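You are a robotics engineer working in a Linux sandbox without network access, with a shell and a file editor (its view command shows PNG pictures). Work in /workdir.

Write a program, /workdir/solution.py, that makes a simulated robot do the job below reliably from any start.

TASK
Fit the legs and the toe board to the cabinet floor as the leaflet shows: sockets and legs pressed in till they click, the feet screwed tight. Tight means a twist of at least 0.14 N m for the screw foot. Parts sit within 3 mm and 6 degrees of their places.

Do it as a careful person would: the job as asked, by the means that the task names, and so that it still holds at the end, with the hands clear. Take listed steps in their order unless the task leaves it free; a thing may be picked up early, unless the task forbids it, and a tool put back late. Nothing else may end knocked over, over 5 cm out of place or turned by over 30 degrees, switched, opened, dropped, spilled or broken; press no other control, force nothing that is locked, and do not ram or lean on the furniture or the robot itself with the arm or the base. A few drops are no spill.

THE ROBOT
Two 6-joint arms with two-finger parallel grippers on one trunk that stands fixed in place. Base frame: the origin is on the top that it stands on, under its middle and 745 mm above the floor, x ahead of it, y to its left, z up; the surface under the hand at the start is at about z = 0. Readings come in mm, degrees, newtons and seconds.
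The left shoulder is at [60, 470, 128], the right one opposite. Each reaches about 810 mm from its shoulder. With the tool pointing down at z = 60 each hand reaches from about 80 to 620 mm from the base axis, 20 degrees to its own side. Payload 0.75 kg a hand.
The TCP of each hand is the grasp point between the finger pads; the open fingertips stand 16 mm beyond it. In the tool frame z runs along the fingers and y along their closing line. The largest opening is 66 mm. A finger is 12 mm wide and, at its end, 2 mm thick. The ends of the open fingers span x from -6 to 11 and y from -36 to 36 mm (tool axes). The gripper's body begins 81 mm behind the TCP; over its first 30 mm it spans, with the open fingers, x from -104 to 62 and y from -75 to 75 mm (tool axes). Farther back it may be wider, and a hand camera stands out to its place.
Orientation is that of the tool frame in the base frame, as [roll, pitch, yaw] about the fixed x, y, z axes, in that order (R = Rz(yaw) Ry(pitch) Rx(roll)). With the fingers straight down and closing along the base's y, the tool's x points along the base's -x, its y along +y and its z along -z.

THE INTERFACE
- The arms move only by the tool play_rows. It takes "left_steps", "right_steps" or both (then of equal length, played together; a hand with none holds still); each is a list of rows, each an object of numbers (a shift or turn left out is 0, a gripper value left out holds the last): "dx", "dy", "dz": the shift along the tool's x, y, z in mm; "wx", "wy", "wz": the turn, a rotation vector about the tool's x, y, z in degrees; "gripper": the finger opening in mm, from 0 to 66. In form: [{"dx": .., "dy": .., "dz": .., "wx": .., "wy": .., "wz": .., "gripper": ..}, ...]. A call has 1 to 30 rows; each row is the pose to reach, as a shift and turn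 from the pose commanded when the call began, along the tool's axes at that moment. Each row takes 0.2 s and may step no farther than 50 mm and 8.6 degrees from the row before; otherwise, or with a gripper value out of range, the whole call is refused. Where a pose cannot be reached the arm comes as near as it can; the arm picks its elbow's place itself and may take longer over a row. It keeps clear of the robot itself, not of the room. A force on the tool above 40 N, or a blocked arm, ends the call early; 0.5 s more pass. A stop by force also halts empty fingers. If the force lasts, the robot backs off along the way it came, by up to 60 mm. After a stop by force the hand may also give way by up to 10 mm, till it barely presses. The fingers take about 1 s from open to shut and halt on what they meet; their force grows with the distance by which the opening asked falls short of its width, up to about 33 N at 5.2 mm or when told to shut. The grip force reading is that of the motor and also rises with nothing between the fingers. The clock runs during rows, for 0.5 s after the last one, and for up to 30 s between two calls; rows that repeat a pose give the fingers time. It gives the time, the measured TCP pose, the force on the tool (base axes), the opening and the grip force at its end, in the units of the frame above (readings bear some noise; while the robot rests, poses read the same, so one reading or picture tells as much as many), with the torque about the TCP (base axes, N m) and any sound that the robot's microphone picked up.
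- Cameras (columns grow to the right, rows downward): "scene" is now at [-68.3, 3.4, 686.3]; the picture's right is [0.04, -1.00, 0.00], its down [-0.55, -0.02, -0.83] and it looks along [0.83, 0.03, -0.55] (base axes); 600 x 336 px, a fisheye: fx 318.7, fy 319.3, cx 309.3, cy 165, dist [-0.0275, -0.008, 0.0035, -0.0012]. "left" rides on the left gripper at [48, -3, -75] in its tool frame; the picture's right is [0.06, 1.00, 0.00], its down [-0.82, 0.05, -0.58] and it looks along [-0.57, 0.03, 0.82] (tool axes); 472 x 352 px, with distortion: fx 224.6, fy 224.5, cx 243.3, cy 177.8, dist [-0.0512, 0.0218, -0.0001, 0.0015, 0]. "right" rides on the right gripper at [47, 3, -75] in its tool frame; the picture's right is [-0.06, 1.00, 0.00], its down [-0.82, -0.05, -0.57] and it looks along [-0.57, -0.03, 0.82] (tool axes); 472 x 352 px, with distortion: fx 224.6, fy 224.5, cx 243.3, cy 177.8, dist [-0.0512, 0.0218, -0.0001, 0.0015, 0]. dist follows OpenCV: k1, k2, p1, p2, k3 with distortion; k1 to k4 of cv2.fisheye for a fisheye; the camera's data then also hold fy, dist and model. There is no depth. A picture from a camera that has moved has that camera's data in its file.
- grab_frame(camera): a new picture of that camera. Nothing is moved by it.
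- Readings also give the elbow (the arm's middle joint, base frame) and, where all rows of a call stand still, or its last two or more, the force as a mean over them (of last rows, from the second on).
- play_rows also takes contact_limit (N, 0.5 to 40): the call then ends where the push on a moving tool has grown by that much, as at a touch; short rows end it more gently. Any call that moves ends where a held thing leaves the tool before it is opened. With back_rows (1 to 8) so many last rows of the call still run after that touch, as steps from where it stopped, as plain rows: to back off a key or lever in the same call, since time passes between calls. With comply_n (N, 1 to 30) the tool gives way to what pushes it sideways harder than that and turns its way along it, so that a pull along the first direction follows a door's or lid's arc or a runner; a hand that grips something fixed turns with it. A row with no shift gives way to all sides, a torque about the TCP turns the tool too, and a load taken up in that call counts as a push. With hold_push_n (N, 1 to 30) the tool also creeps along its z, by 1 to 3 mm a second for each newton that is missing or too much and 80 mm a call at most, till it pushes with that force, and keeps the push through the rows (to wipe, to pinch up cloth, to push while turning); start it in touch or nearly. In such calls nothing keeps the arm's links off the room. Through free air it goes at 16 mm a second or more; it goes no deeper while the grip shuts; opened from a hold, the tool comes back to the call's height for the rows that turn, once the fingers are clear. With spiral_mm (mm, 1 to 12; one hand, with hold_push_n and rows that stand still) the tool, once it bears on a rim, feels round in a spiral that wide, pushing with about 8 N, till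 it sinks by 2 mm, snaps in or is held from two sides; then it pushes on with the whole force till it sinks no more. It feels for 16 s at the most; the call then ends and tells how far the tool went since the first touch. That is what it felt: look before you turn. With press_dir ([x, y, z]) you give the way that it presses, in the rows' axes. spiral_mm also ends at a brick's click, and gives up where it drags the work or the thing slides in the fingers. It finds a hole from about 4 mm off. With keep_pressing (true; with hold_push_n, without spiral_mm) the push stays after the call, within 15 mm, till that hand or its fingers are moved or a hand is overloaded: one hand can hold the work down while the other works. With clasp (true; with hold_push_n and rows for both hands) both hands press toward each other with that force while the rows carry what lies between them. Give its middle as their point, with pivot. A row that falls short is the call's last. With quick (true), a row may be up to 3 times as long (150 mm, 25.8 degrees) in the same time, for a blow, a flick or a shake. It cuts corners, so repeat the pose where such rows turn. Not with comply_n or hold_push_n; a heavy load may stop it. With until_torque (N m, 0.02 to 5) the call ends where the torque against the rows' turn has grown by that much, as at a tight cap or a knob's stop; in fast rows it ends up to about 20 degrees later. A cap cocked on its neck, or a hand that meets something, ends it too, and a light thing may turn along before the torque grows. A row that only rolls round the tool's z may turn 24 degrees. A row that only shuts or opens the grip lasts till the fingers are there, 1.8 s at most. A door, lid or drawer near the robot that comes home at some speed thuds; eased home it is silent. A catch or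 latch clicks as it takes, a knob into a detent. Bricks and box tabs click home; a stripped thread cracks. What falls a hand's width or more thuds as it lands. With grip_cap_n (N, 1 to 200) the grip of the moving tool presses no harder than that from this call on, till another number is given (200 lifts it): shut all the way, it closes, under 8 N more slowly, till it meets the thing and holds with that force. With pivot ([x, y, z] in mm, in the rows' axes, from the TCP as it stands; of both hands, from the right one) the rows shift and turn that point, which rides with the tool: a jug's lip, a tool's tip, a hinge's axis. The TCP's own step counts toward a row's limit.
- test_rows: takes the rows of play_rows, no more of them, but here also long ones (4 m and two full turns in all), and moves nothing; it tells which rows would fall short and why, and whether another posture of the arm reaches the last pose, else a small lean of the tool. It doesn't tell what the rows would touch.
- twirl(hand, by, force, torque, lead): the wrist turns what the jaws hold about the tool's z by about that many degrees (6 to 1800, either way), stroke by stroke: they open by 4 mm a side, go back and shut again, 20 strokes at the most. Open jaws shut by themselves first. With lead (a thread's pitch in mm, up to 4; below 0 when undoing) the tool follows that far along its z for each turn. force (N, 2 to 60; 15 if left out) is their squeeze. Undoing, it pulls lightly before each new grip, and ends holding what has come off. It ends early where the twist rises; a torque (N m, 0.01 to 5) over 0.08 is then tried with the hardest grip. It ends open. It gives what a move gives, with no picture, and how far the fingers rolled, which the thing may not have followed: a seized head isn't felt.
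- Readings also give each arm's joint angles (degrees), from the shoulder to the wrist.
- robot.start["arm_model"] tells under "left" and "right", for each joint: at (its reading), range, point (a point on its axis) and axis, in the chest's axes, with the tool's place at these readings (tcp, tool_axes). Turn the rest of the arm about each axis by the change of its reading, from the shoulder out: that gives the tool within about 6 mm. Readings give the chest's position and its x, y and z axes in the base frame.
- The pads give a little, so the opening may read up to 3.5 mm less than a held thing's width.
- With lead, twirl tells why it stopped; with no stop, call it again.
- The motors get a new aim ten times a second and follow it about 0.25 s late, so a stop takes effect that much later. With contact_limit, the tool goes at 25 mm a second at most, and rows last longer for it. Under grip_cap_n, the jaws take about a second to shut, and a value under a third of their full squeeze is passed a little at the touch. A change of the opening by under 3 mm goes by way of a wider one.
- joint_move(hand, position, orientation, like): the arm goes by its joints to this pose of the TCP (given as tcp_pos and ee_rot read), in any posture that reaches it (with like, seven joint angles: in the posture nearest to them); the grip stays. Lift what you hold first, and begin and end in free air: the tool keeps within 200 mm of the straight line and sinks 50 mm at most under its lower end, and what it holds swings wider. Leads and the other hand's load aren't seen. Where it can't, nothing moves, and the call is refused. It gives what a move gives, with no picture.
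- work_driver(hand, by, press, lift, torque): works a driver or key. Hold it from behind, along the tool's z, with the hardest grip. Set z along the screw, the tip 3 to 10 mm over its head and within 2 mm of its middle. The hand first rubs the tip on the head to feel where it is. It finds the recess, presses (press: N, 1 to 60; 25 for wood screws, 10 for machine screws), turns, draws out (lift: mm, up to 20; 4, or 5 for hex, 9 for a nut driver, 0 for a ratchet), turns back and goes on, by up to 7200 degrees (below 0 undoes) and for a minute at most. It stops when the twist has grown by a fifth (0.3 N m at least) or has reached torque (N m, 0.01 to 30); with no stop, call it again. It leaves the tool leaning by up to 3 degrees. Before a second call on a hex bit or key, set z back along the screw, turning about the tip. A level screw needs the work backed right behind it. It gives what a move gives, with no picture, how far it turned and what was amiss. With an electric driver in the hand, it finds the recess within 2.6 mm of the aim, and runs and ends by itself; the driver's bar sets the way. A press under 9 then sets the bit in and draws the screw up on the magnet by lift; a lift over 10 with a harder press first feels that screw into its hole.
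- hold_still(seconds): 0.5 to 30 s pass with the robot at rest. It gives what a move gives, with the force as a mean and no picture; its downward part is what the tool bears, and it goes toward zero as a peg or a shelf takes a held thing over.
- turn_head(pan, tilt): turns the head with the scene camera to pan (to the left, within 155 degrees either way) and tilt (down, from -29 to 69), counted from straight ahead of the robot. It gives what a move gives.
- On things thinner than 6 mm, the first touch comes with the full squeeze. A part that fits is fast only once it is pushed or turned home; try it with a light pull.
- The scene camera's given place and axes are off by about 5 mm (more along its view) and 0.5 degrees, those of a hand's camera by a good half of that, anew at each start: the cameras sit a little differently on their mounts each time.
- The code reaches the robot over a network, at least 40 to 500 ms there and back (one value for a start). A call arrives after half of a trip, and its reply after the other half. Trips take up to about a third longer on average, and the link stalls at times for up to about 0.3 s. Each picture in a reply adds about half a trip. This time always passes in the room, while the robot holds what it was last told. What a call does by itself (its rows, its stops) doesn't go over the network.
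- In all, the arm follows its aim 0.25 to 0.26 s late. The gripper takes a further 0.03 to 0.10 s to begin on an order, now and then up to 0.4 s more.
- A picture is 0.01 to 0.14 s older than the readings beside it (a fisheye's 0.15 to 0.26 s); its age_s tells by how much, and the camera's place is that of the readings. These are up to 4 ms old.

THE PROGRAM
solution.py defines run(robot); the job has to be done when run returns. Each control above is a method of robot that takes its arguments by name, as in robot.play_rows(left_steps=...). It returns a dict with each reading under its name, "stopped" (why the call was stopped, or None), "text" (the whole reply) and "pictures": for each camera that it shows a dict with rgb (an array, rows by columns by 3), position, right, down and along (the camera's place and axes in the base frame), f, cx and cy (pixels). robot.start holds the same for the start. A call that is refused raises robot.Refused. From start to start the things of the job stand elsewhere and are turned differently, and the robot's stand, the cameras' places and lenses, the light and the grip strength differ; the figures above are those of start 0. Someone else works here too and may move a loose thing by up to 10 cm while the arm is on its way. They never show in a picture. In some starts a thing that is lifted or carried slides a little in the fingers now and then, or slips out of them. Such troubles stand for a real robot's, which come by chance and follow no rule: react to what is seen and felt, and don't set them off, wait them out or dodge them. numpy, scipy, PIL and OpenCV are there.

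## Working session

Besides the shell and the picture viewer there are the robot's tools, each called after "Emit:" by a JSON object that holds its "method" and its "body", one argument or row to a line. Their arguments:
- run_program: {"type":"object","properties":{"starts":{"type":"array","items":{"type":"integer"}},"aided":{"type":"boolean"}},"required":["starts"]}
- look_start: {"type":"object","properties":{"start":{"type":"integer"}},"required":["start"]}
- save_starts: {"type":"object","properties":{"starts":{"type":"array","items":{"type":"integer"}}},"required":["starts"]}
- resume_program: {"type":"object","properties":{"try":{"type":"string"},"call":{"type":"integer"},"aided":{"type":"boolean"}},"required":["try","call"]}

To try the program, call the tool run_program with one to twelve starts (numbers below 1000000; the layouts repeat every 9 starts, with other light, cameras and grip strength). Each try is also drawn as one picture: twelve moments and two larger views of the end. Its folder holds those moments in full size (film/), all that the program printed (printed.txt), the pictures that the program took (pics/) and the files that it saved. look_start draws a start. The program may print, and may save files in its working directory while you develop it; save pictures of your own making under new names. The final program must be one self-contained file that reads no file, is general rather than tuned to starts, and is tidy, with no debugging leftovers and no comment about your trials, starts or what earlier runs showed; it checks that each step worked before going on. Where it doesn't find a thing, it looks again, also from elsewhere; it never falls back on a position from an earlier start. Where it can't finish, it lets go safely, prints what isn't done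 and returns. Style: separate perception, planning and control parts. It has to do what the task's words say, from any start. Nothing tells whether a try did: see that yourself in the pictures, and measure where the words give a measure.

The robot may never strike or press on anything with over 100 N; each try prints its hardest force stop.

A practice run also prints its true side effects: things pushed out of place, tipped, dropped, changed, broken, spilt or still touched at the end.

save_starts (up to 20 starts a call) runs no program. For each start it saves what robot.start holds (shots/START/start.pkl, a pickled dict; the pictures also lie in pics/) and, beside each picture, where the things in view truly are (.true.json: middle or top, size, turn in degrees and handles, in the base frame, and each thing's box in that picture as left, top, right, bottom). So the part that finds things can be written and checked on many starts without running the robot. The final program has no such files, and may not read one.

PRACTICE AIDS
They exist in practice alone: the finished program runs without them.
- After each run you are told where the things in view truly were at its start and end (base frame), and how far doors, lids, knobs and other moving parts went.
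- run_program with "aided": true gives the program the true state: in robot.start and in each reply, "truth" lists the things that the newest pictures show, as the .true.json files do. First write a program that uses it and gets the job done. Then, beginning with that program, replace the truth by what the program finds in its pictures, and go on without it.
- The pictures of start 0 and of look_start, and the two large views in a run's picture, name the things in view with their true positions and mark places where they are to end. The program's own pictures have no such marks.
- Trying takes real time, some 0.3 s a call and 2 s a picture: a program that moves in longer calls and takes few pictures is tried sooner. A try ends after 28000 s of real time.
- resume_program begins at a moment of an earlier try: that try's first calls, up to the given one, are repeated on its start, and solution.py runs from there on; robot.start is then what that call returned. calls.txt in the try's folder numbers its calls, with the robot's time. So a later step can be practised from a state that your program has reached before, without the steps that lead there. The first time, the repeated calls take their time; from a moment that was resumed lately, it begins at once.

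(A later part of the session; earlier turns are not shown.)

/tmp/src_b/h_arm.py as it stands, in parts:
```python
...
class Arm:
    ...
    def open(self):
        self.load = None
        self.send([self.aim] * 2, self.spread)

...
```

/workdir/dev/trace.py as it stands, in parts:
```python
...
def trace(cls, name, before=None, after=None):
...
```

Emit:
{"method": "run_program", "body": {
  "starts": [513,523,533,543,553,563,573,583,593,594,604,614],
  "aided": true
}}

```text
start 513: the program ran to its end; ended at 433 s after 251 calls; force stops 0; side effects: none; picture: runs/019_start513/film.png
truly, at the start (base frame, mm): toe clip middle [439.0, -150.0, 31.0], turned 90.0 degrees; toe clip middle [439.0, -235.0, 31.0], turned 90.0 degrees; short toe board middle [520.0, 435.0, 52.0], turned 180.0 degrees; leg socket middle [635.0, -150.0, 33.0], turned 90.0 degrees; cabinet leg middle [637.0, 280.0, 46.0], turned 90.0 degrees; leg socket middle [550.0, -150.0, 33.0], turned 90.0 degrees; cabinet leg middle [559.0, 280.0, 46.0], turned 90.0 degrees; screw foot middle [559.0, 358.0, 32.0], turned 90.0 degrees; leg socket middle [635.0, -235.0, 33.0], turned 90.0 degrees; cabinet leg middle [481.0, 280.0, 46.0], turned 90.0 degrees; screw foot middle [481.0, 358.0, 32.0], turned 90.0 degrees; leg socket middle [550.0, -235.0, 33.0], turned 90.0 degrees; cabinet leg middle [403.0, 280.0, 46.0], turned 90.0 degrees; screw foot middle [403.0, 358.0, 32.0], turned 90.0 degrees; legs leaflet middle [174.0, 25.0, 133.0], turned 90.0 degrees; cabinet floor panel middle [520.0, 70.0, 21.0], turned 90.0 degrees
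truly, at the end (base frame, mm): toe clip middle [439.0, -150.0, 31.0], turned 90.0 degrees; toe clip middle [439.0, -235.0, 31.0], turned 90.0 degrees; short toe board middle [520.0, 435.0, 52.0], turned 180.0 degrees; leg socket middle [604.0, -34.0, 38.0], turned -47.0 degrees; cabinet leg middle [637.0, 280.0, 46.0], turned 90.0 degrees; screw foot middle [637.0, 358.0, 32.0], turned 90.0 degrees; leg socket middle [550.0, -150.0, 33.0], turned 90.0 degrees; cabinet leg middle [604.0, -34.0, 68.0], turned -156.0 degrees; screw foot middle [559.0, 358.0, 32.0], turned 90.0 degrees; leg socket middle [635.0, -235.0, 33.0], turned 90.0 degrees; cabinet leg middle [481.0, 280.0, 46.0], turned 90.0 degrees; screw foot middle [481.0, 358.0, 32.0], turned 90.0 degrees; leg socket middle [550.0, -235.0, 33.0], turned 90.0 degrees; cabinet leg middle [403.0, 280.0, 46.0], turned 90.0 degrees; screw foot middle [604.0, -34.0, 102.0], turned -95.0 degrees; cabinet floor panel middle [519.0, 71.0, 21.0], turned 90.0 degrees
cpu 11 time 432.4 calls 251

start 523: the program ran to its end; ended at 505 s after 232 calls; force stops 0; side effects: none; picture: runs/019_start523/film.png
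truly, at the start (base frame, mm): toe clip middle [439.0, -150.0, 31.0], turned 90.0 degrees; toe clip middle [439.0, -235.0, 31.0], turned 90.0 degrees; short toe board middle [520.0, 435.0, 52.0], turned 180.0 degrees; leg socket middle [635.0, -150.0, 33.0], turned 90.0 degrees; cabinet leg middle [637.0, 280.0, 46.0], turned 90.0 degrees; screw foot middle [637.0, 358.0, 32.0], turned 90.0 degrees; leg socket middle [550.0, -150.0, 33.0], turned 90.0 degrees; cabinet leg middle [559.0, 280.0, 46.0], turned 90.0 degrees; screw foot middle [559.0, 358.0, 32.0], turned 90.0 degrees; leg socket middle [635.0, -235.0, 33.0], turned 90.0 degrees; cabinet leg middle [481.0, 280.0, 46.0], turned 90.0 degrees; screw foot middle [481.0, 358.0, 32.0], turned 90.0 degrees; leg socket middle [550.0, -235.0, 33.0], turned 90.0 degrees; cabinet leg middle [403.0, 280.0, 46.0], turned 90.0 degrees; screw foot middle [403.0, 358.0, 32.0], turned 90.0 degrees; legs leaflet middle [176.0, 58.0, 133.0], turned 93.0 degrees
truly, at the end (base frame, mm): toe clip middle [439.0, -150.0, 31.0], turned 90.0 degrees; toe clip middle [439.0, -235.0, 31.0], turned 90.0 degrees; short toe board middle [520.0, 435.0, 52.0], turned 180.0 degrees; leg socket middle [635.0, -150.0, 33.0], turned 90.0 degrees; cabinet leg middle [637.0, 280.0, 46.0], turned 90.0 degrees; screw foot middle [605.0, 176.0, 102.0], turned -145.0 degrees; leg socket middle [605.0, 176.0, 38.0], turned -63.0 degrees; cabinet leg middle [559.0, 280.0, 46.0], turned 90.0 degrees; screw foot middle [559.0, 358.0, 32.0], turned 90.0 degrees; leg socket middle [635.0, -235.0, 33.0], turned 90.0 degrees; cabinet leg middle [605.0, 176.0, 68.0], turned -115.0 degrees; screw foot middle [481.0, 358.0, 32.0], turned 90.0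 degrees; leg socket middle [550.0, -235.0, 33.0], turned 90.0 degrees; cabinet leg middle [403.0, 280.0, 46.0], turned 90.0 degrees; screw foot middle [403.0, 358.0, 32.0], turned 90.0 degrees; cabinet floor panel middle [520.0, 71.0, 21.0], turned 90.0 degrees
cpu 12 time 504.6 calls 232

start 533: the program ran to its end; ended at 531 s after 317 calls; force stops 0; side effects: none; picture: runs/019_start533/film.png
truly, at the start (base frame, mm): toe clip middle [439.0, -150.0, 31.0], turned 90.0 degrees; toe clip middle [439.0, -235.0, 31.0], turned 90.0 degrees; short toe board middle [520.0, 435.0, 52.0], turned 180.0 degrees; leg socket middle [635.0, -150.0, 33.0], turned 90.0 degrees; cabinet leg middle [637.0, 280.0, 46.0], turned 90.0 degrees; screw foot middle [637.0, 358.0, 32.0], turned 90.0 degrees; leg socket middle [550.0, -150.0, 33.0], turned 90.0 degrees; cabinet leg middle [559.0, 280.0, 46.0], turned 90.0 degrees; screw foot middle [559.0, 358.0, 32.0], turned 90.0 degrees; leg socket middle [635.0, -235.0, 33.0], turned 90.0 degrees; cabinet leg middle [481.0, 280.0, 46.0], turned 90.0 degrees; screw foot middle [481.0, 358.0, 32.0], turned 90.0 degrees; leg socket middle [550.0, -235.0, 33.0], turned 90.0 degrees; cabinet leg middle [403.0, 280.0, 46.0], turned 90.0 degrees; screw foot middle [403.0, 358.0, 32.0], turned 90.0 degrees; legs leaflet middle [177.0, 20.0, 133.0], turned 89.0 degrees
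truly, at the end (base frame, mm): toe clip middle [439.0, -150.0, 31.0], turned 90.0 degrees; toe clip middle [439.0, -235.0, 31.0], turned 90.0 degrees; short toe board middle [520.0, 435.0, 52.0], turned 180.0 degrees; leg socket middle [635.0, -150.0, 33.0], turned 90.0 degrees; cabinet leg middle [637.0, 280.0, 46.0], turned 90.0 degrees; screw foot middle [637.0, 358.0, 32.0], turned 90.0 degrees; leg socket middle [550.0, -150.0, 33.0], turned 90.0 degrees; cabinet leg middle [605.0, -35.0, 68.0], turned -175.0 degrees; screw foot middle [559.0, 358.0, 32.0], turned 90.0 degrees; leg socket middle [605.0, -34.0, 37.0], turned -66.0 degrees; cabinet leg middle [481.0, 280.0, 46.0], turned 90.0 degrees; screw foot middle [481.0, 358.0, 32.0], turned 90.0 degrees; leg socket middle [550.0, -235.0, 33.0], turned 90.0 degrees; cabinet leg middle [403.0, 280.0, 46.0], turned 90.0 degrees; screw foot middle [605.0, -35.0, 102.0], turned -118.0 degrees; cabinet floor panel middle [520.0, 71.0, 21.0], turned 90.0 degrees
cpu 11 time 530.8 calls 317

start 543: the program ran to its end; ended at 479 s after 263 calls; force stops 0; side effects: none; picture: runs/019_start543/film.png
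truly, at the start (base frame, mm): toe clip middle [439.0, -150.0, 31.0], turned 90.0 degrees; toe clip middle [439.0, -235.0, 31.0], turned 90.0 degrees; short toe board middle [520.0, 435.0, 52.0], turned 180.0 degrees; leg socket middle [635.0, -150.0, 33.0], turned 90.0 degrees; cabinet leg middle [637.0, 280.0, 46.0], turned 90.0 degrees; screw foot middle [637.0, 358.0, 32.0], turned 90.0 degrees; leg socket middle [550.0, -150.0, 33.0], turned 90.0 degrees; cabinet leg middle [559.0, 280.0, 46.0], turned 90.0 degrees; screw foot middle [559.0, 358.0, 32.0], turned 90.0 degrees; leg socket middle [635.0, -235.0, 33.0], turned 90.0 degrees; cabinet leg middle [481.0, 280.0, 46.0], turned 90.0 degrees; screw foot middle [481.0, 358.0, 32.0], turned 90.0 degrees; leg socket middle [550.0, -235.0, 33.0], turned 90.0 degrees; cabinet leg middle [403.0, 280.0, 46.0], turned 90.0 degrees; screw foot middle [403.0, 358.0, 32.0], turned 90.0 degrees; legs leaflet middle [176.0, -11.0, 133.0], turned 89.0 degrees
truly, at the end (base frame, mm): toe clip middle [439.0, -150.0, 31.0], turned 90.0 degrees; toe clip middle [439.0, -235.0, 31.0], turned 90.0 degrees; short toe board middle [520.0, 435.0, 52.0], turned 180.0 degrees; leg socket middle [635.0, -150.0, 33.0], turned 90.0 degrees; cabinet leg middle [605.0, 176.0, 69.0], turned -46.0 degrees; screw foot middle [605.0, 176.0, 103.0], turned -86.0 degrees; leg socket middle [604.0, 175.0, 37.0], turned -6.0 degrees; cabinet leg middle [559.0, 280.0, 46.0], turned 90.0 degrees; screw foot middle [559.0, 358.0, 32.0], turned 90.0 degrees; leg socket middle [635.0, -235.0, 33.0], turned 90.0 degrees; cabinet leg middle [481.0, 280.0, 46.0], turned 90.0 degrees; screw foot middle [481.0, 358.0, 32.0], turned 90.0 degrees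; leg socket middle [550.0, -235.0, 33.0], turned 90.0 degrees; cabinet leg middle [403.0, 280.0, 46.0], turned 90.0 degrees; screw foot middle [403.0, 358.0, 32.0], turned 90.0 degrees; cabinet floor panel middle [519.0, 70.0, 21.0], turned 90.0 degrees
cpu 13 time 478.6 calls 263

start 553: the program ran to its end; ended at 407 s after 201 calls; force stops 0; side effects: none; picture: runs/019_start553/film.png
truly, at the start (base frame, mm): toe clip middle [439.0, -150.0, 31.0], turned 90.0 degrees; toe clip middle [439.0, -235.0, 31.0], turned 90.0 degrees; short toe board middle [520.0, 435.0, 52.0], turned 180.0 degrees; leg socket middle [635.0, -150.0, 33.0], turned 90.0 degrees; cabinet leg middle [637.0, 280.0, 46.0], turned 90.0 degrees; screw foot middle [637.0, 358.0, 32.0], turned 90.0 degrees; leg socket middle [550.0, -150.0, 33.0], turned 90.0 degrees; cabinet leg middle [559.0, 280.0, 46.0], turned 90.0 degrees; screw foot middle [559.0, 358.0, 32.0], turned 90.0 degrees; leg socket middle [635.0, -235.0, 33.0], turned 90.0 degrees; cabinet leg middle [481.0, 280.0, 46.0], turned 90.0 degrees; screw foot middle [481.0, 358.0, 32.0], turned 90.0 degrees; leg socket middle [550.0, -235.0, 33.0], turned 90.0 degrees; cabinet leg middle [403.0, 280.0, 46.0], turned 90.0 degrees; screw foot middle [403.0, 358.0, 32.0], turned 90.0 degrees; legs leaflet middle [179.0, 61.0, 133.0], turned 88.0 degrees
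truly, at the end (base frame, mm): toe clip middle [439.0, -150.0, 31.0], turned 90.0 degrees; toe clip middle [439.0, -235.0, 31.0], turned 90.0 degrees; short toe board middle [520.0, 435.0, 52.0], turned 180.0 degrees; leg socket middle [635.0, -150.0, 33.0], turned 90.0 degrees; cabinet leg middle [637.0, 280.0, 46.0], turned 90.0 degrees; screw foot middle [474.0, -35.0, 102.0], turned -107.0 degrees; leg socket middle [550.0, -150.0, 33.0], turned 90.0 degrees; cabinet leg middle [474.0, -35.0, 68.0], turned -71.0 degrees; screw foot middle [559.0, 358.0, 32.0], turned 90.0 degrees; leg socket middle [635.0, -235.0, 33.0], turned 90.0 degrees; cabinet leg middle [481.0, 280.0, 46.0], turned 90.0 degrees; screw foot middle [481.0, 358.0, 32.0], turned 90.0 degrees; leg socket middle [474.0, -35.0, 38.0], turned -23.0 degrees; cabinet leg middle [403.0, 280.0, 46.0], turned 90.0 degrees; screw foot middle [403.0, 358.0, 32.0], turned 90.0 degrees; cabinet floor panel middle [519.0, 70.0, 21.0], turned 90.0 degrees
cpu 11 time 406.6 calls 201

start 563: the program ran to its end; ended at 232 s after 144 calls; force stops 0; side effects: none; picture: runs/019_start563/film.png
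truly, at the start (base frame, mm): toe clip middle [439.0, -150.0, 31.0], turned 90.0 degrees; toe clip middle [439.0, -235.0, 31.0], turned 90.0 degrees; short toe board middle [520.0, 435.0, 52.0], turned 180.0 degrees; leg socket middle [635.0, -150.0, 33.0], turned 90.0 degrees; cabinet leg middle [637.0, 280.0, 46.0], turned 90.0 degrees; screw foot middle [637.0, 358.0, 32.0], turned 90.0 degrees; leg socket middle [550.0, -150.0, 33.0], turned 90.0 degrees; cabinet leg middle [559.0, 280.0, 46.0], turned 90.0 degrees; screw foot middle [559.0, 358.0, 32.0], turned 90.0 degrees; leg socket middle [635.0, -235.0, 33.0], turned 90.0 degrees; cabinet leg middle [481.0, 280.0, 46.0], turned 90.0 degrees; screw foot middle [481.0, 358.0, 32.0], turned 90.0 degrees; leg socket middle [550.0, -235.0, 33.0], turned 90.0 degrees; cabinet leg middle [403.0, 280.0, 46.0], turned 90.0 degrees; screw foot middle [403.0, 358.0, 32.0], turned 90.0 degrees
truly, at the end (base frame, mm): toe clip middle [439.0, -150.0, 31.0], turned 90.0 degrees; toe clip middle [439.0, -235.0, 31.0], turned 90.0 degrees; short toe board middle [520.0, 435.0, 52.0], turned 180.0 degrees; leg socket middle [635.0, -150.0, 33.0], turned 90.0 degrees; cabinet leg middle [603.0, -35.0, 69.0], turned 127.0 degrees; screw foot middle [637.0, 358.0, 32.0], turned 90.0 degrees; leg socket middle [550.0, -150.0, 33.0], turned 90.0 degrees; cabinet leg middle [559.0, 280.0, 46.0], turned 90.0 degrees; screw foot middle [559.0, 358.0, 32.0], turned 90.0 degrees; leg socket middle [604.0, -34.0, 38.0], turned 85.0 degrees; cabinet leg middle [481.0, 280.0, 46.0], turned 90.0 degrees; screw foot middle [481.0, 358.0, 32.0], turned 90.0 degrees; leg socket middle [550.0, -235.0, 33.0], turned 90.0 degrees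; cabinet leg middle [403.0, 280.0, 46.0], turned 90.0 degrees; screw foot middle [603.0, -35.0, 109.0], turned 90.0 degrees; cabinet floor panel middle [519.0, 71.0, 21.0], turned 90.0 degrees
cpu 9 time 231.7 calls 144

start 573: the program ran to its end; ended at 581 s after 283 calls; force stops 0; side effects: none; picture: runs/019_start573/film.png
truly, at the start (base frame, mm): toe clip middle [439.0, -150.0, 31.0], turned 90.0 degrees; toe clip middle [439.0, -235.0, 31.0], turned 90.0 degrees; short toe board middle [520.0, 435.0, 52.0], turned -180.0 degrees; leg socket middle [635.0, -150.0, 33.0], turned 90.0 degrees; cabinet leg middle [637.0, 280.0, 46.0], turned 90.0 degrees; screw foot middle [637.0, 358.0, 32.0], turned 90.0 degrees; leg socket middle [550.0, -150.0, 33.0], turned 90.0 degrees; cabinet leg middle [559.0, 280.0, 46.0], turned 90.0 degrees; screw foot middle [559.0, 358.0, 32.0], turned 90.0 degrees; leg socket middle [635.0, -235.0, 33.0], turned 90.0 degrees; cabinet leg middle [481.0, 280.0, 46.0], turned 90.0 degrees; screw foot middle [481.0, 358.0, 32.0], turned 90.0 degrees; leg socket middle [550.0, -235.0, 33.0], turned 90.0 degrees; cabinet leg middle [403.0, 280.0, 46.0], turned 90.0 degrees; screw foot middle [403.0, 358.0, 32.0], turned 90.0 degrees
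truly, at the end (base frame, mm): toe clip middle [439.0, -150.0, 31.0], turned 90.0 degrees; toe clip middle [439.0, -235.0, 31.0], turned 90.0 degrees; short toe board middle [520.0, 435.0, 52.0], turned 180.0 degrees; leg socket middle [605.0, -36.0, 38.0], turned -28.0 degrees; cabinet leg middle [637.0, 280.0, 46.0], turned 90.0 degrees; screw foot middle [603.0, -37.0, 103.0], turned -130.0 degrees; leg socket middle [550.0, -150.0, 33.0], turned 90.0 degrees; cabinet leg middle [559.0, 280.0, 46.0], turned 90.0 degrees; screw foot middle [559.0, 358.0, 32.0], turned 90.0 degrees; leg socket middle [635.0, -235.0, 33.0], turned 90.0 degrees; cabinet leg middle [604.0, -36.0, 69.0], turned -36.0 degrees; screw foot middle [481.0, 358.0, 32.0], turned 90.0 degrees; leg socket middle [550.0, -235.0, 33.0], turned 90.0 degrees; cabinet leg middle [403.0, 280.0, 46.0], turned 90.0 degrees; screw foot middle [403.0, 358.0, 32.0], turned 90.0 degrees; cabinet floor panel middle [520.0, 70.0, 21.0], turned 90.0 degrees
cpu 14 time 579.8 calls 283

start 583: the program ran to its end; ended at 434 s after 215 calls; force stops 0; side effects: none; picture: runs/019_start583/film.png
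truly, at the start (base frame, mm): toe clip middle [439.0, -150.0, 31.0], turned 90.0 degrees; toe clip middle [439.0, -235.0, 31.0], turned 90.0 degrees; short toe board middle [520.0, 435.0, 52.0], turned 180.0 degrees; leg socket middle [635.0, -150.0, 33.0], turned 90.0 degrees; cabinet leg middle [637.0, 280.0, 46.0], turned 90.0 degrees; screw foot middle [637.0, 358.0, 32.0], turned 90.0 degrees; leg socket middle [550.0, -150.0, 33.0], turned 90.0 degrees; cabinet leg middle [559.0, 280.0, 46.0], turned 90.0 degrees; screw foot middle [559.0, 358.0, 32.0], turned 90.0 degrees; leg socket middle [635.0, -235.0, 33.0], turned 90.0 degrees; cabinet leg middle [481.0, 280.0, 46.0], turned 90.0 degrees; screw foot middle [481.0, 358.0, 32.0], turned 90.0 degrees; leg socket middle [550.0, -235.0, 33.0], turned 90.0 degrees; cabinet leg middle [403.0, 280.0, 46.0], turned 90.0 degrees; screw foot middle [403.0, 358.0, 32.0], turned 90.0 degrees; legs leaflet middle [173.0, 137.0, 133.0], turned 91.0 degrees
truly, at the end (base frame, mm): toe clip middle [439.0, -150.0, 31.0], turned 90.0 degrees; toe clip middle [439.0, -235.0, 31.0], turned 90.0 degrees; short toe board middle [520.0, 435.0, 52.0], turned 180.0 degrees; leg socket middle [635.0, -150.0, 33.0], turned 90.0 degrees; cabinet leg middle [637.0, 280.0, 46.0], turned 90.0 degrees; screw foot middle [602.0, 177.0, 103.0], turned -88.0 degrees; leg socket middle [605.0, 175.0, 39.0], turned 28.0 degrees; cabinet leg middle [559.0, 280.0, 46.0], turned 90.0 degrees; screw foot middle [559.0, 358.0, 32.0], turned 90.0 degrees; leg socket middle [635.0, -235.0, 33.0], turned 90.0 degrees; cabinet leg middle [603.0, 176.0, 69.0], turned -23.0 degrees; screw foot middle [481.0, 358.0, 32.0], turned 90.0 degrees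; leg socket middle [550.0, -235.0, 33.0], turned 90.0 degrees; cabinet leg middle [403.0, 280.0, 46.0], turned 90.0 degrees; screw foot middle [403.0, 358.0, 32.0], turned 90.0 degrees; cabinet floor panel middle [520.0, 70.0, 21.0], turned 90.0 degrees
cpu 12 time 434.1 calls 215

start 593: the program ran to its end; ended at 517 s after 272 calls; force stops 0; side effects: none; picture: runs/019_start593/film.png
truly, at the start (base frame, mm): toe clip middle [439.0, -150.0, 31.0], turned 90.0 degrees; toe clip middle [439.0, -235.0, 31.0], turned 90.0 degrees; short toe board middle [520.0, 435.0, 52.0], turned 180.0 degrees; leg socket middle [635.0, -150.0, 33.0], turned 90.0 degrees; cabinet leg middle [637.0, 280.0, 46.0], turned 90.0 degrees; screw foot middle [637.0, 358.0, 32.0], turned 90.0 degrees; leg socket middle [550.0, -150.0, 33.0], turned 90.0 degrees; cabinet leg middle [559.0, 280.0, 46.0], turned 90.0 degrees; screw foot middle [559.0, 358.0, 32.0], turned 90.0 degrees; leg socket middle [635.0, -235.0, 33.0], turned 90.0 degrees; cabinet leg middle [481.0, 280.0, 46.0], turned 90.0 degrees; screw foot middle [481.0, 358.0, 32.0], turned 90.0 degrees; leg socket middle [550.0, -235.0, 33.0], turned 90.0 degrees; cabinet leg middle [403.0, 280.0, 46.0], turned 90.0 degrees; screw foot middle [403.0, 358.0, 32.0], turned 90.0 degrees
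truly, at the end (base frame, mm): toe clip middle [439.0, -150.0, 31.0], turned 90.0 degrees; toe clip middle [439.0, -235.0, 31.0], turned 90.0 degrees; short toe board middle [520.0, 435.0, 52.0], turned 180.0 degrees; leg socket middle [604.0, -34.0, 38.0], turned -52.0 degrees; cabinet leg middle [637.0, 280.0, 46.0], turned 90.0 degrees; screw foot middle [637.0, 358.0, 32.0], turned 90.0 degrees; leg socket middle [550.0, -150.0, 33.0], turned 90.0 degrees; cabinet leg middle [559.0, 280.0, 46.0], turned 90.0 degrees; screw foot middle [559.0, 358.0, 32.0], turned 90.0 degrees; leg socket middle [635.0, -235.0, 33.0], turned 90.0 degrees; cabinet leg middle [481.0, 280.0, 46.0], turned 90.0 degrees; screw foot middle [481.0, 358.0, 32.0], turned 90.0 degrees; leg socket middle [550.0, -235.0, 33.0], turned 90.0 degrees; cabinet leg middle [604.0, -34.0, 69.0], turned -79.0 degrees; screw foot middle [603.0, -34.0, 102.0], turned 161.0 degrees; cabinet floor panel middle [519.0, 70.0, 21.0], turned 90.0 degrees
cpu 13 time 517.0 calls 272

start 594: the program ran to its end; ended at 414 s after 227 calls; force stops 0; side effects: none; picture: runs/019_start594/film.png
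truly, at the start (base frame, mm): toe clip middle [439.0, -150.0, 31.0], turned 90.0 degrees; toe clip middle [439.0, -235.0, 31.0], turned 90.0 degrees; short toe board middle [520.0, 435.0, 52.0], turned 180.0 degrees; leg socket middle [635.0, -150.0, 33.0], turned 90.0 degrees; cabinet leg middle [637.0, 280.0, 46.0], turned 90.0 degrees; screw foot middle [637.0, 358.0, 32.0], turned 90.0 degrees; leg socket middle [550.0, -150.0, 33.0], turned 90.0 degrees; cabinet leg middle [559.0, 280.0, 46.0], turned 90.0 degrees; screw foot middle [559.0, 358.0, 32.0], turned 90.0 degrees; leg socket middle [635.0, -235.0, 33.0], turned 90.0 degrees; cabinet leg middle [481.0, 280.0, 46.0], turned 90.0 degrees; screw foot middle [481.0, 358.0, 32.0], turned 90.0 degrees; leg socket middle [550.0, -235.0, 33.0], turned 90.0 degrees; cabinet leg middle [403.0, 280.0, 46.0], turned 90.0 degrees; screw foot middle [403.0, 358.0, 32.0], turned 90.0 degrees; legs leaflet middle [174.0, 25.0, 133.0], turned 90.0 degrees
truly, at the end (base frame, mm): toe clip middle [439.0, -150.0, 31.0], turned 90.0 degrees; toe clip middle [439.0, -235.0, 31.0], turned 90.0 degrees; short toe board middle [520.0, 435.0, 52.0], turned 180.0 degrees; leg socket middle [635.0, -150.0, 33.0], turned 90.0 degrees; cabinet leg middle [637.0, 280.0, 46.0], turned 90.0 degrees; screw foot middle [605.0, 177.0, 102.0], turned -84.0 degrees; leg socket middle [605.0, 176.0, 38.0], turned 32.0 degrees; cabinet leg middle [559.0, 280.0, 46.0], turned 90.0 degrees; screw foot middle [559.0, 358.0, 32.0], turned 90.0 degrees; leg socket middle [635.0, -235.0, 33.0], turned 90.0 degrees; cabinet leg middle [605.0, 176.0, 69.0], turned -41.0 degrees; screw foot middle [481.0, 358.0, 32.0], turned 90.0 degrees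; leg socket middle [550.0, -235.0, 33.0], turned 90.0 degrees; cabinet leg middle [403.0, 280.0, 46.0], turned 90.0 degrees; screw foot middle [403.0, 358.0, 32.0], turned 90.0 degrees; cabinet floor panel middle [520.0, 70.0, 21.0], turned 90.0 degrees
cpu 12 time 413.8 calls 227

start 604: the program ran to its end; ended at 387 s after 195 calls; force stops 0; side effects: none; picture: runs/019_start604/film.png
truly, at the start (base frame, mm): toe clip middle [439.0, -150.0, 31.0], turned 90.0 degrees; toe clip middle [439.0, -235.0, 31.0], turned 90.0 degrees; short toe board middle [520.0, 435.0, 52.0], turned 180.0 degrees; leg socket middle [635.0, -150.0, 33.0], turned 90.0 degrees; cabinet leg middle [637.0, 280.0, 46.0], turned 90.0 degrees; screw foot middle [637.0, 358.0, 32.0], turned 90.0 degrees; leg socket middle [550.0, -150.0, 33.0], turned 90.0 degrees; cabinet leg middle [559.0, 280.0, 46.0], turned 90.0 degrees; screw foot middle [559.0, 358.0, 32.0], turned 90.0 degrees; leg socket middle [635.0, -235.0, 33.0], turned 90.0 degrees; cabinet leg middle [481.0, 280.0, 46.0], turned 90.0 degrees; screw foot middle [481.0, 358.0, 32.0], turned 90.0 degrees; leg socket middle [550.0, -235.0, 33.0], turned 90.0 degrees; cabinet leg middle [403.0, 280.0, 46.0], turned 90.0 degrees; screw foot middle [403.0, 358.0, 32.0], turned 90.0 degrees; legs leaflet middle [176.0, 58.0, 133.0], turned 93.0 degrees
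truly, at the end (base frame, mm): toe clip middle [439.0, -150.0, 31.0], turned 90.0 degrees; toe clip middle [439.0, -235.0, 31.0], turned 90.0 degrees; short toe board middle [520.0, 435.0, 52.0], turned 180.0 degrees; leg socket middle [635.0, -150.0, 33.0], turned 90.0 degrees; cabinet leg middle [473.0, -36.0, 70.0], turned -69.0 degrees; screw foot middle [473.0, -37.0, 103.0], turned -99.0 degrees; leg socket middle [550.0, -150.0, 33.0], turned 90.0 degrees; cabinet leg middle [559.0, 280.0, 46.0], turned 90.0 degrees; screw foot middle [559.0, 358.0, 32.0], turned 90.0 degrees; leg socket middle [635.0, -235.0, 33.0], turned 90.0 degrees; cabinet leg middle [481.0, 280.0, 46.0], turned 90.0 degrees; screw foot middle [481.0, 358.0, 32.0], turned 90.0 degrees; leg socket middle [474.0, -35.0, 39.0], turned -19.0 degrees; cabinet leg middle [403.0, 280.0, 46.0], turned 90.0 degrees; screw foot middle [403.0, 358.0, 32.0], turned 90.0 degrees; cabinet floor panel middle [520.0, 70.0, 21.0], turned 90.0 degrees
cpu 11 time 386.3 calls 195

start 614: the program ran to its end; ended at 312 s after 169 calls; force stops 0; side effects: none; picture: runs/019_start614/film.png
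truly, at the start (base frame, mm): toe clip middle [439.0, -150.0, 31.0], turned 90.0 degrees; toe clip middle [439.0, -235.0, 31.0], turned 90.0 degrees; short toe board middle [520.0, 435.0, 52.0], turned 180.0 degrees; leg socket middle [635.0, -150.0, 33.0], turned 90.0 degrees; cabinet leg middle [637.0, 280.0, 46.0], turned 90.0 degrees; screw foot middle [637.0, 358.0, 32.0], turned 90.0 degrees; leg socket middle [550.0, -150.0, 33.0], turned 90.0 degrees; cabinet leg middle [559.0, 280.0, 46.0], turned 90.0 degrees; screw foot middle [559.0, 358.0, 32.0], turned 90.0 degrees; leg socket middle [635.0, -235.0, 33.0], turned 90.0 degrees; cabinet leg middle [481.0, 280.0, 46.0], turned 90.0 degrees; screw foot middle [481.0, 358.0, 32.0], turned 90.0 degrees; leg socket middle [550.0, -235.0, 33.0], turned 90.0 degrees; cabinet leg middle [403.0, 280.0, 46.0], turned 90.0 degrees; screw foot middle [403.0, 358.0, 32.0], turned 90.0 degrees; legs leaflet middle [177.0, 20.0, 133.0], turned 89.0 degrees
truly, at the end (base frame, mm): toe clip middle [439.0, -150.0, 31.0], turned 90.0 degrees; toe clip middle [439.0, -235.0, 31.0], turned 90.0 degrees; short toe board middle [520.0, 435.0, 52.0], turned 180.0 degrees; leg socket middle [635.0, -150.0, 33.0], turned 90.0 degrees; cabinet leg middle [637.0, 280.0, 46.0], turned 90.0 degrees; screw foot middle [637.0, 358.0, 32.0], turned 90.0 degrees; leg socket middle [550.0, -150.0, 33.0], turned 90.0 degrees; cabinet leg middle [604.0, -36.0, 69.0], turned -22.0 degrees; screw foot middle [559.0, 358.0, 32.0], turned 90.0 degrees; leg socket middle [605.0, -36.0, 38.0], turned 86.0 degrees; cabinet leg middle [481.0, 280.0, 46.0], turned 90.0 degrees; screw foot middle [481.0, 358.0, 32.0], turned 90.0 degrees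; leg socket middle [550.0, -235.0, 33.0], turned 90.0 degrees; cabinet leg middle [403.0, 280.0, 46.0], turned 90.0 degrees; screw foot middle [603.0, -37.0, 110.0], turned 158.0 degrees; cabinet floor panel middle [520.0, 70.0, 21.0], turned 90.0 degrees
trouble: the left arm cannot reach [606. -33. 174.]
cpu 11 time 311.3 calls 169
```

```bash
cd /workdir; cat > dev/t56.py <<'E'
import sys,re,ast
b=sys.argv[1]
for s in sys.argv[3:]:
    print('==',s)
    for l in open(f'/workdir/runs/{b}_start{s}/trace.txt'):
        m=re.match(r'\s*\d+\s+\d+\s+(.*?) pad (\[.*?\]) F (\[.*?\]) M (\[.*?\]) (\[.*?\]) (\[.*\])',l)
        if not m:
            if '!!' in l: print(l.strip()[:150])
            continue
        if not re.search(sys.argv[2],m[1]): continue
        d={k:(c,y,t) for k,c,y,t in ast.literal_eval(m[6])}; f=lambda v:' '.join('%.0f'%float(x) for x in v[1:-1].split())
        p=[float(x) for x in m[2][1:-1].split()]
        print(m[1][:22].ljust(22),'pad %.1f %.1f %.1f'%(p[0]%100,p[1],p[2]),'F',f(m[3]),m[5].replace("'",'') if 'swept' not in m[1] or 'pop' in m[5] else '',' '.join(f"{k[:2]}{c[0]%100:.0f},{c[1]:.0f},{c[2]:.0f}/{t}" for k,(c,y,t) in sorted(d.items()) if k in('foo','soc') ))
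E
python3 dev/t56.py 019 'gripped|side|relaxed|lift|ready|lowered|pressed|end' 513 523 533 573 583
```

```text
== 513
gripped right [54.   3 pad 4.4 -34.5 110.2 F -2 -2 2 [] fo4,-34,102/0 so4,-35,38/0
side 7 20 [-0.6  0.8   pad 4.3 -34.7 110.0 F 3 1 17 [] fo4,-35,102/0 so4,-35,37/0
side 10 20 [-0.6  0.8  pad 4.2 -34.8 110.0 F 8 3 17 [] fo4,-35,102/0 so4,-35,37/0
side 13 20 [-0.6  0.8  pad 4.2 -34.9 110.0 F 1 -5 15 [] fo4,-35,102/0 so4,-35,37/0
side 16 20 [-0.6  0.8  pad 4.0 -34.7 110.0 F 0 -5 15 [] fo4,-34,102/0 so4,-35,37/0
side 19 20 [-0.6  0.8  pad 3.9 -34.5 110.0 F 7 -2 18 [] fo4,-34,102/0 so4,-35,37/0
side 22 20 [-0.6  0.8  pad 3.8 -34.3 110.2 F 10 0 19 [] fo4,-34,102/0 so4,-34,37/0
side 25 20 [-0.6  0.8  pad 3.6 -34.3 110.1 F 4 -6 16 [] fo4,-34,102/1 so4,-34,37/0
side 29 20 [-0.6  0.8  pad 3.6 -34.2 110.1 F 9 -3 18 [] fo4,-34,102/1 so4,-34,37/1
side 33 20 [-0.6  0.8  pad 3.4 -34.0 110.1 F 10 -3 18 [] fo3,-34,102/1 so4,-34,38/1
side 38 20 [-0.6  0.8  pad 2.9 -33.8 109.9 F 6 -9 15 [] fo3,-33,102/1 so4,-34,38/1
relaxed                pad 3.7 -34.3 110.2 F 3 2 -2 [] fo4,-34,102/0 so4,-34,38/0
end                    pad 4.6 -33.7 147.3 F 2 1 -5 [] fo4,-34,102/0 so4,-34,38/0
== 523
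gripped left [ 42.   - pad 4.4 175.6 111.4 F -5 2 4 [] fo5,175,102/0 so5,175,38/0
side 7 20 [0.5 0.9 0.  pad 3.9 175.6 110.9 F 8 -6 18 [] fo4,176,102/0 so4,175,37/0
side 10 20 [0.5 0.9 0. pad 3.7 175.8 110.8 F -1 -3 16 [] fo4,176,102/0 so4,175,37/0
side 13 20 [0.5 0.9 0. pad 3.8 176.0 110.8 F -2 -3 16 [] fo4,176,102/0 so4,176,37/0
side 16 20 [0.5 0.9 0. pad 3.7 176.2 111.0 F -5 -1 14 [] fo4,176,102/0 so4,176,37/0
side 19 20 [0.5 0.9 0. pad 3.8 176.4 110.9 F -1 -4 16 [] fo4,176,102/0 so4,176,37/0
side 22 20 [0.5 0.9 0. pad 3.6 176.9 111.1 F -6 -4 15 [] fo4,176,102/1 so4,176,37/0
side 25 20 [0.5 0.9 0. pad 3.7 177.0 111.1 F -3 -6 16 [] fo4,176,102/0 so4,176,37/0
side 29 20 [0.5 0.9 0. pad 3.8 177.2 111.1 F -6 -4 17 [] fo4,177,102/0 so4,176,37/0
side 33 20 [0.5 0.9 0. pad 4.0 177.6 111.1 F -4 -8 16 [] fo5,177,102/1 so5,176,37/1
side 38 20 [0.5 0.9 0. pad 4.2 177.7 110.9 F -3 -9 17 [] fo5,177,102/1 so5,176,38/1
relaxed                pad 4.6 176.3 111.4 F 4 -3 -1 [] fo5,176,102/1 so5,176,38/0
end                    pad 4.0 175.0 146.2 F 2 -1 -6 [] fo5,176,102/0 so5,176,38/0
== 533
gripped right [54.   3 pad 5.0 -33.8 112.8 F -3 -3 4 [] fo5,-34,102/0 so5,-34,38/0
side 7 20 [-0.8 -0.6   pad 4.6 -34.5 112.6 F 8 8 18 [] fo5,-34,102/0 so5,-34,37/0
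side 10 20 [-0.8 -0.6  pad 4.5 -35.0 112.5 F 6 5 19 [] fo5,-35,102/0 so5,-34,37/0
side 13 20 [-0.8 -0.6  pad 4.4 -35.0 112.5 F 11 9 20 [] fo5,-35,102/0 so5,-34,37/0
side 16 20 [-0.8 -0.6  pad 4.0 -35.2 112.5 F 6 4 18 [] fo4,-35,102/1 so5,-34,37/1
side 19 20 [-0.8 -0.6  pad 3.7 -35.5 112.8 F 6 6 19 [] fo4,-35,102/1 so5,-35,38/1
side 22 20 [-0.8 -0.6  pad 3.6 -35.7 112.8 F 6 5 20 [] fo4,-35,102/1 so5,-35,38/1
side 25 20 [-0.8 -0.6  pad 3.0 -36.1 111.9 F 5 2 21 [pop] fo4,-36,101/1 so5,-35,37/0
relaxed                pad 3.9 -34.8 113.8 F -5 -4 -2 [pop] fo5,-35,104/1 so5,-34,38/0
lift 30                pad 5.5 -34.4 141.0 F 2 2 3 [] fo6,-35,131/1 so5,-34,38/0
ready                  pad 5.3 -33.6 140.3 F 9 9 -1 [] fo6,-34,130/1 so5,-34,38/0
lowered                pad 4.9 -33.1 113.3 F 0 -0 6 [] fo5,-34,103/0 so5,-34,38/0
pressed                pad 4.5 -34.7 109.5 F 8 6 37 [] fo5,-34,101/0 so5,-34,37/0
lift 45                pad 4.2 -33.6 154.6 F 2 3 3 [] fo5,-34,147/1 so5,-34,37/0
ready                  pad 4.6 -33.6 137.8 F 1 1 4 [] fo5,-34,130/1 so5,-34,37/0
lowered                pad 4.8 -33.8 111.4 F 4 3 3 [] fo5,-34,104/1 so5,-34,38/0
pressed                pad 4.7 -35.1 107.6 F -11 -10 34 [] fo5,-35,101/0 so5,-34,37/0
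lift 80                pad 5.0 -34.3 192.1 F 16 11 1 [] fo5,-35,186/0 so5,-34,37/0
ready                  pad 4.7 -33.5 138.2 F 2 2 4 [] fo5,-34,132/0 so5,-34,37/0
lowered                pad 4.8 -33.8 108.9 F -1 -1 4 [] fo5,-34,103/1 so5,-34,37/0
pressed                pad 4.7 -35.0 107.2 F -8 -6 35 [] fo5,-35,101/0 so5,-34,37/0
end                    pad 5.7 -33.4 150.9 F 3 3 -3 [] fo5,-35,102/0 so5,-34,37/0
== 573
gripped right [48.   3 pad 5.2 -35.3 110.9 F -9 -7 0 [] fo5,-35,102/0 so5,-35,38/0
side 7 4 [-0.8 -0.6  0 pad 5.2 -35.1 110.9 F 2 1 2 [] fo5,-35,102/0 so5,-35,38/0
side 10 4 [-0.8 -0.6   pad 4.8 -35.2 110.9 F 3 2 2 [] fo5,-36,102/0 so5,-35,38/0
side 13 4 [-0.8 -0.6   pad 4.7 -35.7 110.9 F 14 12 5 [] fo4,-36,102/0 so5,-35,38/0
side 16 4 [-0.8 -0.6   pad 4.1 -36.0 111.0 F 5 5 2 [] fo4,-36,102/1 so4,-36,38/1
side 19 4 [-0.8 -0.6   pad 4.1 -36.1 111.0 F 11 8 5 [] fo4,-36,102/1 so4,-36,38/1
side 22 4 [-0.8 -0.6   pad 3.7 -36.3 111.0 F 10 9 5 [] fo4,-37,102/1 so4,-36,38/1
side 25 4 [-0.8 -0.6   pad 3.6 -36.4 111.1 F 11 10 7 [] fo4,-37,102/1 so4,-36,38/1
side 29 4 [-0.8 -0.6   pad 3.0 -37.0 111.1 F 15 13 8 [] fo3,-37,102/2 so4,-36,38/2
side 33 4 [-0.8 -0.6   pad 2.5 -37.3 111.1 F 9 7 6 [] fo3,-38,102/2 so4,-36,38/2
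side 38 4 [-0.8 -0.6   pad 1.7 -37.9 111.2 F 12 10 8 [] fo2,-38,103/2 so4,-36,38/2
relaxed                pad 2.7 -38.0 111.8 F -13 -10 -2 [] fo3,-37,103/2 so5,-36,38/2
end                    pad 5.4 -35.3 146.7 F 1 1 -5 [] fo3,-37,103/2 so5,-36,38/2
== 583
gripped left [ 48.   - pad 4.5 175.3 111.3 F -0 -0 5 [] fo4,176,102/0 so4,175,38/0
side 7 4 [-0.9  0.5  0 pad 4.1 175.2 111.3 F 3 -2 2 [] fo4,176,102/0 so4,175,38/0
side 10 4 [-0.9  0.5   pad 4.1 175.3 111.3 F 6 -3 5 [] fo4,176,102/0 so4,176,38/0
side 13 4 [-0.9  0.5   pad 4.0 175.7 111.3 F 10 -6 5 [] fo4,176,102/0 so4,176,38/0
side 16 4 [-0.9  0.5   pad 3.7 175.7 111.3 F 7 -3 4 [] fo4,176,102/1 so4,176,38/0
side 19 4 [-0.9  0.5   pad 2.8 175.9 111.4 F 7 -2 4 [] fo3,176,102/1 so4,176,38/1
side 22 4 [-0.9  0.5   pad 2.7 176.2 111.6 F 10 -5 6 [] fo3,177,102/1 so4,176,38/1
side 25 4 [-0.9  0.5   pad 1.8 176.7 111.6 F 7 -4 5 [] fo2,177,102/2 so4,176,38/2
side 29 4 [-0.9  0.5   pad 1.5 176.9 111.6 F 14 -8 9 [] fo2,177,102/2 so4,176,38/2
side 33 4 [-0.9  0.5   pad 0.9 177.5 112.1 F 12 -5 9 [] fo1,178,103/3 so4,176,38/3
side 38 4 [-0.9  0.5   pad 99.9 177.8 112.2 F 13 -7 11 [] fo0,178,103/3 so3,176,39/3
relaxed                pad 1.5 176.8 112.6 F -10 7 -0 [] fo2,177,103/3 so4,175,39/3
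end                    pad 4.2 174.7 146.7 F 1 -1 -5 [] fo2,177,103/3 so5,175,39/3
```

```bash
cd /workdir; python3 dev/t56.py 019 'swept 22' 513 523 533 543 553 573 583 593 594 604 | cut -c1-100; for s in 543 553 563 593 594 604 614; do python3 dev/t56.py 019 'side|gripped|pressed' $s | grep -B1 -m1 -E "pop|side 38" | cut -c1-100; done; grep -c snap runs/019_start{543,553,563,593,594,604,614}/calls.txt
```

```text
== 513
swept 22 -60           pad 4.2 -34.8 109.0 F -9 -8 20  fo4,-35,102/0 so4,-35,37/0
swept 22 -60           pad 4.8 -35.1 111.6 F -4 -7 20  fo4,-35,102/0 so4,-35,37/0
swept 22 -60           pad 4.1 -35.3 108.2 F -5 -7 20  fo4,-35,102/0 so4,-35,37/0
== 523
swept 22 -60           pad 4.8 174.8 112.2 F -14 4 19  fo5,176,102/0 so5,175,37/0
swept 22 -60           pad 4.6 173.6 111.8 F -13 4 20  fo4,176,102/0 so4,175,37/0
swept 22 -60           pad 4.4 174.2 111.8 F -12 2 19  fo4,175,102/0 so4,175,37/0
swept 22 -60           pad 4.7 173.9 111.4 F -14 5 19  fo5,175,102/0 so4,175,37/0
== 533
swept 22 -55           pad 3.3 -34.1 111.6 F -13 -13 22  fo5,-34,102/1 so5,-34,37/0
swept 22 -55           pad 3.9 -34.3 112.6 F -11 -12 21  fo5,-34,102/0 so5,-34,37/0
swept 22 -55           pad 4.0 -34.4 111.9 F -11 -12 21  fo5,-34,102/0 so5,-34,37/0
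swept 22 -55           pad 3.4 -34.1 111.7 F -12 -13 21  fo5,-34,102/0 so5,-34,37/0
== 543
swept 22 -60           pad 4.6 173.6 111.3 F -12 2 20  fo4,175,102/0 so5,175,37/0
swept 22 -60           pad 4.8 173.7 111.7 F -15 3 21  fo5,175,102/0 so4,175,37/0
swept 22 -60           pad 4.7 173.5 110.5 F -12 4 19  fo5,175,102/0 so4,175,37/0
== 553
swept 22 -60           pad 74.6 -34.4 110.9 F -6 -10 20  fo74,-35,102/0 so74,-35,37/0
swept 22 -60           pad 75.2 -34.6 111.3 F -6 -10 20  fo74,-35,102/0 so74,-35,37/0
swept 22 -60           pad 75.2 -34.8 111.5 F -6 -10 19  fo74,-35,102/0 so74,-35,37/0
== 573
swept 22 -60           pad 2.4 -34.0 112.0 F -9 -12 20  fo5,-35,102/0 so5,-35,37/0
swept 22 -60           pad 2.8 -34.3 109.8 F -8 -10 19  fo5,-35,102/0 so5,-35,37/0
swept 22 -60           pad 3.5 -33.9 113.0 F -11 -13 21  fo5,-35,102/0 so5,-35,37/0
== 583
swept 22 -60           pad 5.1 174.1 112.1 F -12 3 21  fo5,176,102/0 so4,175,37/0
swept 22 -60           pad 4.6 173.9 112.1 F -9 1 21  fo4,176,102/0 so4,176,37/0
swept 22 -60           pad 4.5 174.2 112.0 F -12 2 20  fo4,176,102/0 so4,176,37/0
== 593
swept 22 -60           pad 6.1 -36.3 111.8 F -6 -9 20  fo4,-37,102/1 so4,-36,37/0
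swept 22 -60           pad 5.8 -36.1 112.6 F -7 -10 20  fo4,-36,102/0 so4,-36,37/0
swept 22 -60           pad 4.7 -35.5 110.5 F -8 -10 20  fo5,-36,102/0 so5,-36,37/0
== 594
swept 22 -60           pad 3.8 173.9 110.3 F -13 3 19  fo5,175,102/0 so4,175,37/0
swept 22 -60           pad 3.7 173.2 112.3 F -13 2 20  fo5,176,102/0 so4,176,37/0
swept 22 -60           pad 3.8 174.3 109.9 F -12 3 20  fo5,176,102/0 so4,175,37/0
== 604
swept 22 -60           pad 74.2 -34.0 111.5 F -2 -3 24  fo75,-34,102/0 so75,-34,37/0
swept 22 -60           pad 74.1 -33.9 111.5 F -6 -11 20  fo75,-34,102/0 so75,-34,37/0
swept 22 -60           pad 73.8 -33.8 110.9 F -6 -11 19  fo75,-34,102/0 so75,-34,37/0
side 16 20 [-0.9  0.5  pad 4.1 176.1 110.2 F 13 -6 20 [] fo4,176,102/1 so4,176,38/1
side 19 20 [-0.9  0.5  pad 3.0 176.7 109.6 F 6 -4 20 [pop] fo3,177,101/1 so4,176,37/0
side 33 20 [-0.7  0.7  pad 73.6 -34.7 111.9 F 10 -2 18 [] fo74,-35,102/0 so74,-35,37/0
side 38 20 [-0.7  0.7  pad 73.4 -34.5 111.8 F 10 -6 16 [] fo73,-35,102/0 so74,-35,38/0
side 33 20 [-0.6  0.8  pad 3.4 -33.8 122.3 F 9 -2 19 [] fo3,-34,109/1 so4,-34,38/1
side 38 20 [-0.6  0.8  pad 2.9 -33.3 122.4 F 9 -5 17 [] fo2,-34,109/1 so4,-34,38/1
side 33 4 [-0.6  0.8   pad 2.4 -33.8 112.6 F 4 -8 0 [] fo3,-33,102/1 so4,-34,38/1
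side 38 4 [-0.6  0.8   pad 2.1 -33.7 112.6 F 7 -6 1 [] fo3,-33,102/1 so4,-34,38/1
side 33 4 [0.5 0.9 0.  pad 5.1 176.7 112.8 F -2 -9 3 [] fo5,177,102/1 so5,176,38/1
side 38 4 [0.5 0.9 0.  pad 5.2 177.1 112.8 F -4 -10 2 [] fo5,178,102/1 so5,176,38/1
side 33 4 [-0.7 -0.7   pad 71.1 -38.1 112.9 F 10 11 9 [] fo72,-37,103/3 so74,-35,38/2
side 38 4 [-0.7 -0.7   pad 69.8 -39.4 113.3 F 8 8 9 [] fo71,-39,103/4 so74,-36,39/4
side 33 4 [-0.8 -0.6   pad 1.0 -38.5 122.1 F 15 12 9 [] fo3,-38,109/2 so4,-36,38/2
side 38 4 [-0.8 -0.6   pad 0.4 -39.6 122.3 F 10 8 8 [] fo2,-38,109/2 so4,-36,38/2
runs/019_start543/calls.txt:0
runs/019_start553/calls.txt:0
runs/019_start563/calls.txt:0
runs/019_start593/calls.txt:0
runs/019_start594/calls.txt:0
runs/019_start604/calls.txt:0
runs/019_start614/calls.txt:0
```

```bash
cd /workdir; grep -l "pop" runs/01[4-7]_*/trace.txt runs/0*/printed.txt 2>/dev/null; grep -n -B14 -A14 -m1 "pop" runs/017_start368/trace.txt | cut -c1-210
```

```text
runs/017_start287/trace.txt
runs/017_start302/trace.txt
runs/017_start368/trace.txt
119- 160   318   settle> [ 0.2 -0.  -0.8]
120- 161   320   bear> 2 miss [ 0.3 -0.3  2. ] z 52.1 F [-3.1  2.2  5.2] w 31.2 []
121- 162   321   bear> 3 miss [ 0.5 -0.4  0. ] z 34.1 F [ 3.9 -2.2  6.3] w 31.2 ['snap']
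122- 163   323   bear> 8 miss [ 1.2 -0.9 -0.1] z 33.9 F [ 5.7 -5.6 10.7] w 31.2 ['snap']
123- 167   328   look> l [ 0.  -0.1  0.1 -0.   0.  -0. ] sup 0.70/287 leg [475.5 -35.1  33.7] lean [-0.3  0.1] 0.44/132 est-true [ 0.3 -0.1 -0.5] true [475.0, -35.0, 68.0] y92.0 t0
124- 167   328 fit> ok
125- 167   328 fit ==== foot 1
126- 167   328  take_hold left cost 2.9 foot [402.8 357.5  34. ] lean [-0. -0.] tilt 48 daz 29
127- 169   335   look> l [ 0.4 -0.1 -0.1 -0.   0.  -0. ] sup 0.64/180 foot [403.3 358.   34.2] lean [-0. -0.] 0.62/127 est-true [ 0.3 -0.  -0.2] true [403.0, 358.0, 32.0] y90.0 t0
128- 171   339   settle> [0.3 0.6 0.4]
129- 172   341  take_hold> w 44.9 miss [ 0.1  1.  -0.1]
130- 173   343  put_in [475. -35. 113.] tilt 48 daz -30
131- 175   349   look> l [ 0.1 -0.1  0.2 -0.   0.1 -0. ] sup 0.58/277 foot [474.7 -37.4 146.7] lean [-1.   1.4] 0.63/86 est-true [ 0.8 -1.4  0.3] true [474.0, -36.0, 144.0] y0.0 t1 | leg [475.5 -35.1  33.7] lea
132- 180   357   settle> [0.4 1.2 2. ]
133: 181   359   bear> 2 miss [ 2.8  0.4 12.1] z 127.1 F [-5.7  5.7  9.9] w 42.0 ['pop']
134- 187   366   settle> [0.5 0.9 3. ]
135- 188   368   bear> 2 miss [ 2.7 -1.  12.2] z 127.2 F [-6.   5.5 10.2] w 42.0 ['pop']
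136- 192   374   DROPPED foot [475.1 -35.6 131.5] ['pop']
137- 193   374      now [([474.0, -35.0, 112.0], 61.0, 0), ([605.0, 175.0, 112.0], 50.0, 1), ([481.0, 358.0, 32.0], 90.0, 0), ([475.0, -36.0, 146.0], -3.0, 0)]
138- 193   374  !! put_in Trouble dropped on purpose
139- 193   374 free_hand left foot [475.1 -35.6 131.5] lean [ 0.1 -0.1] w 43.2
140- 194   376  put_down [515.  20.  49.] z-axis [0. 0. 1.] tilt 48 daz -25
141- 195   377   resync> True
142- 197   380   look> l [-0.   0.3 -0.4 -0.  -0.  -0.1] sup 0.42/216 foot [516.8  21.8  57.3] lean [-0.3  0.8] 0.07/100 est-true [ -0.2   0.8 -17.1] true [517.0, 21.0, 72.0] y6.0 t1
143- 197   380     second opinion foot [517.4  20.9  74.6] lean [ 0.  -1.2] 0.58 est-true [ 0.4 -0.   0.2] true [517.0, 21.0, 72.0] y6.0 t1
144- 199   384   bear> 1.0 miss [ 0.9 -1.4  0.7] z 48.7 F [ 4.8 -2.4  6.6] w 43.2 ['pop']
145- 203   390   look> l [ 0.   0.1  0.1 -0.  -0.  -0. ] sup 0.81/341 foot [515.2  19.6  49.1] lean [-0.  0.] 0.77/135 est-true [ 0.2  0.6 -0.3] true [515.0, 19.0, 47.0] y7.0 t0
146- 208   400  find> ['easel [170.7 170.7  -0. ] lean [-0.  0.] yaw -0.3 z1.00 sup 0.79']
147- 208   400 glance> easel [(array([170.7, 170.7,  -0. ]), np.float64(0.79))] missing {'foot': 1}
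```

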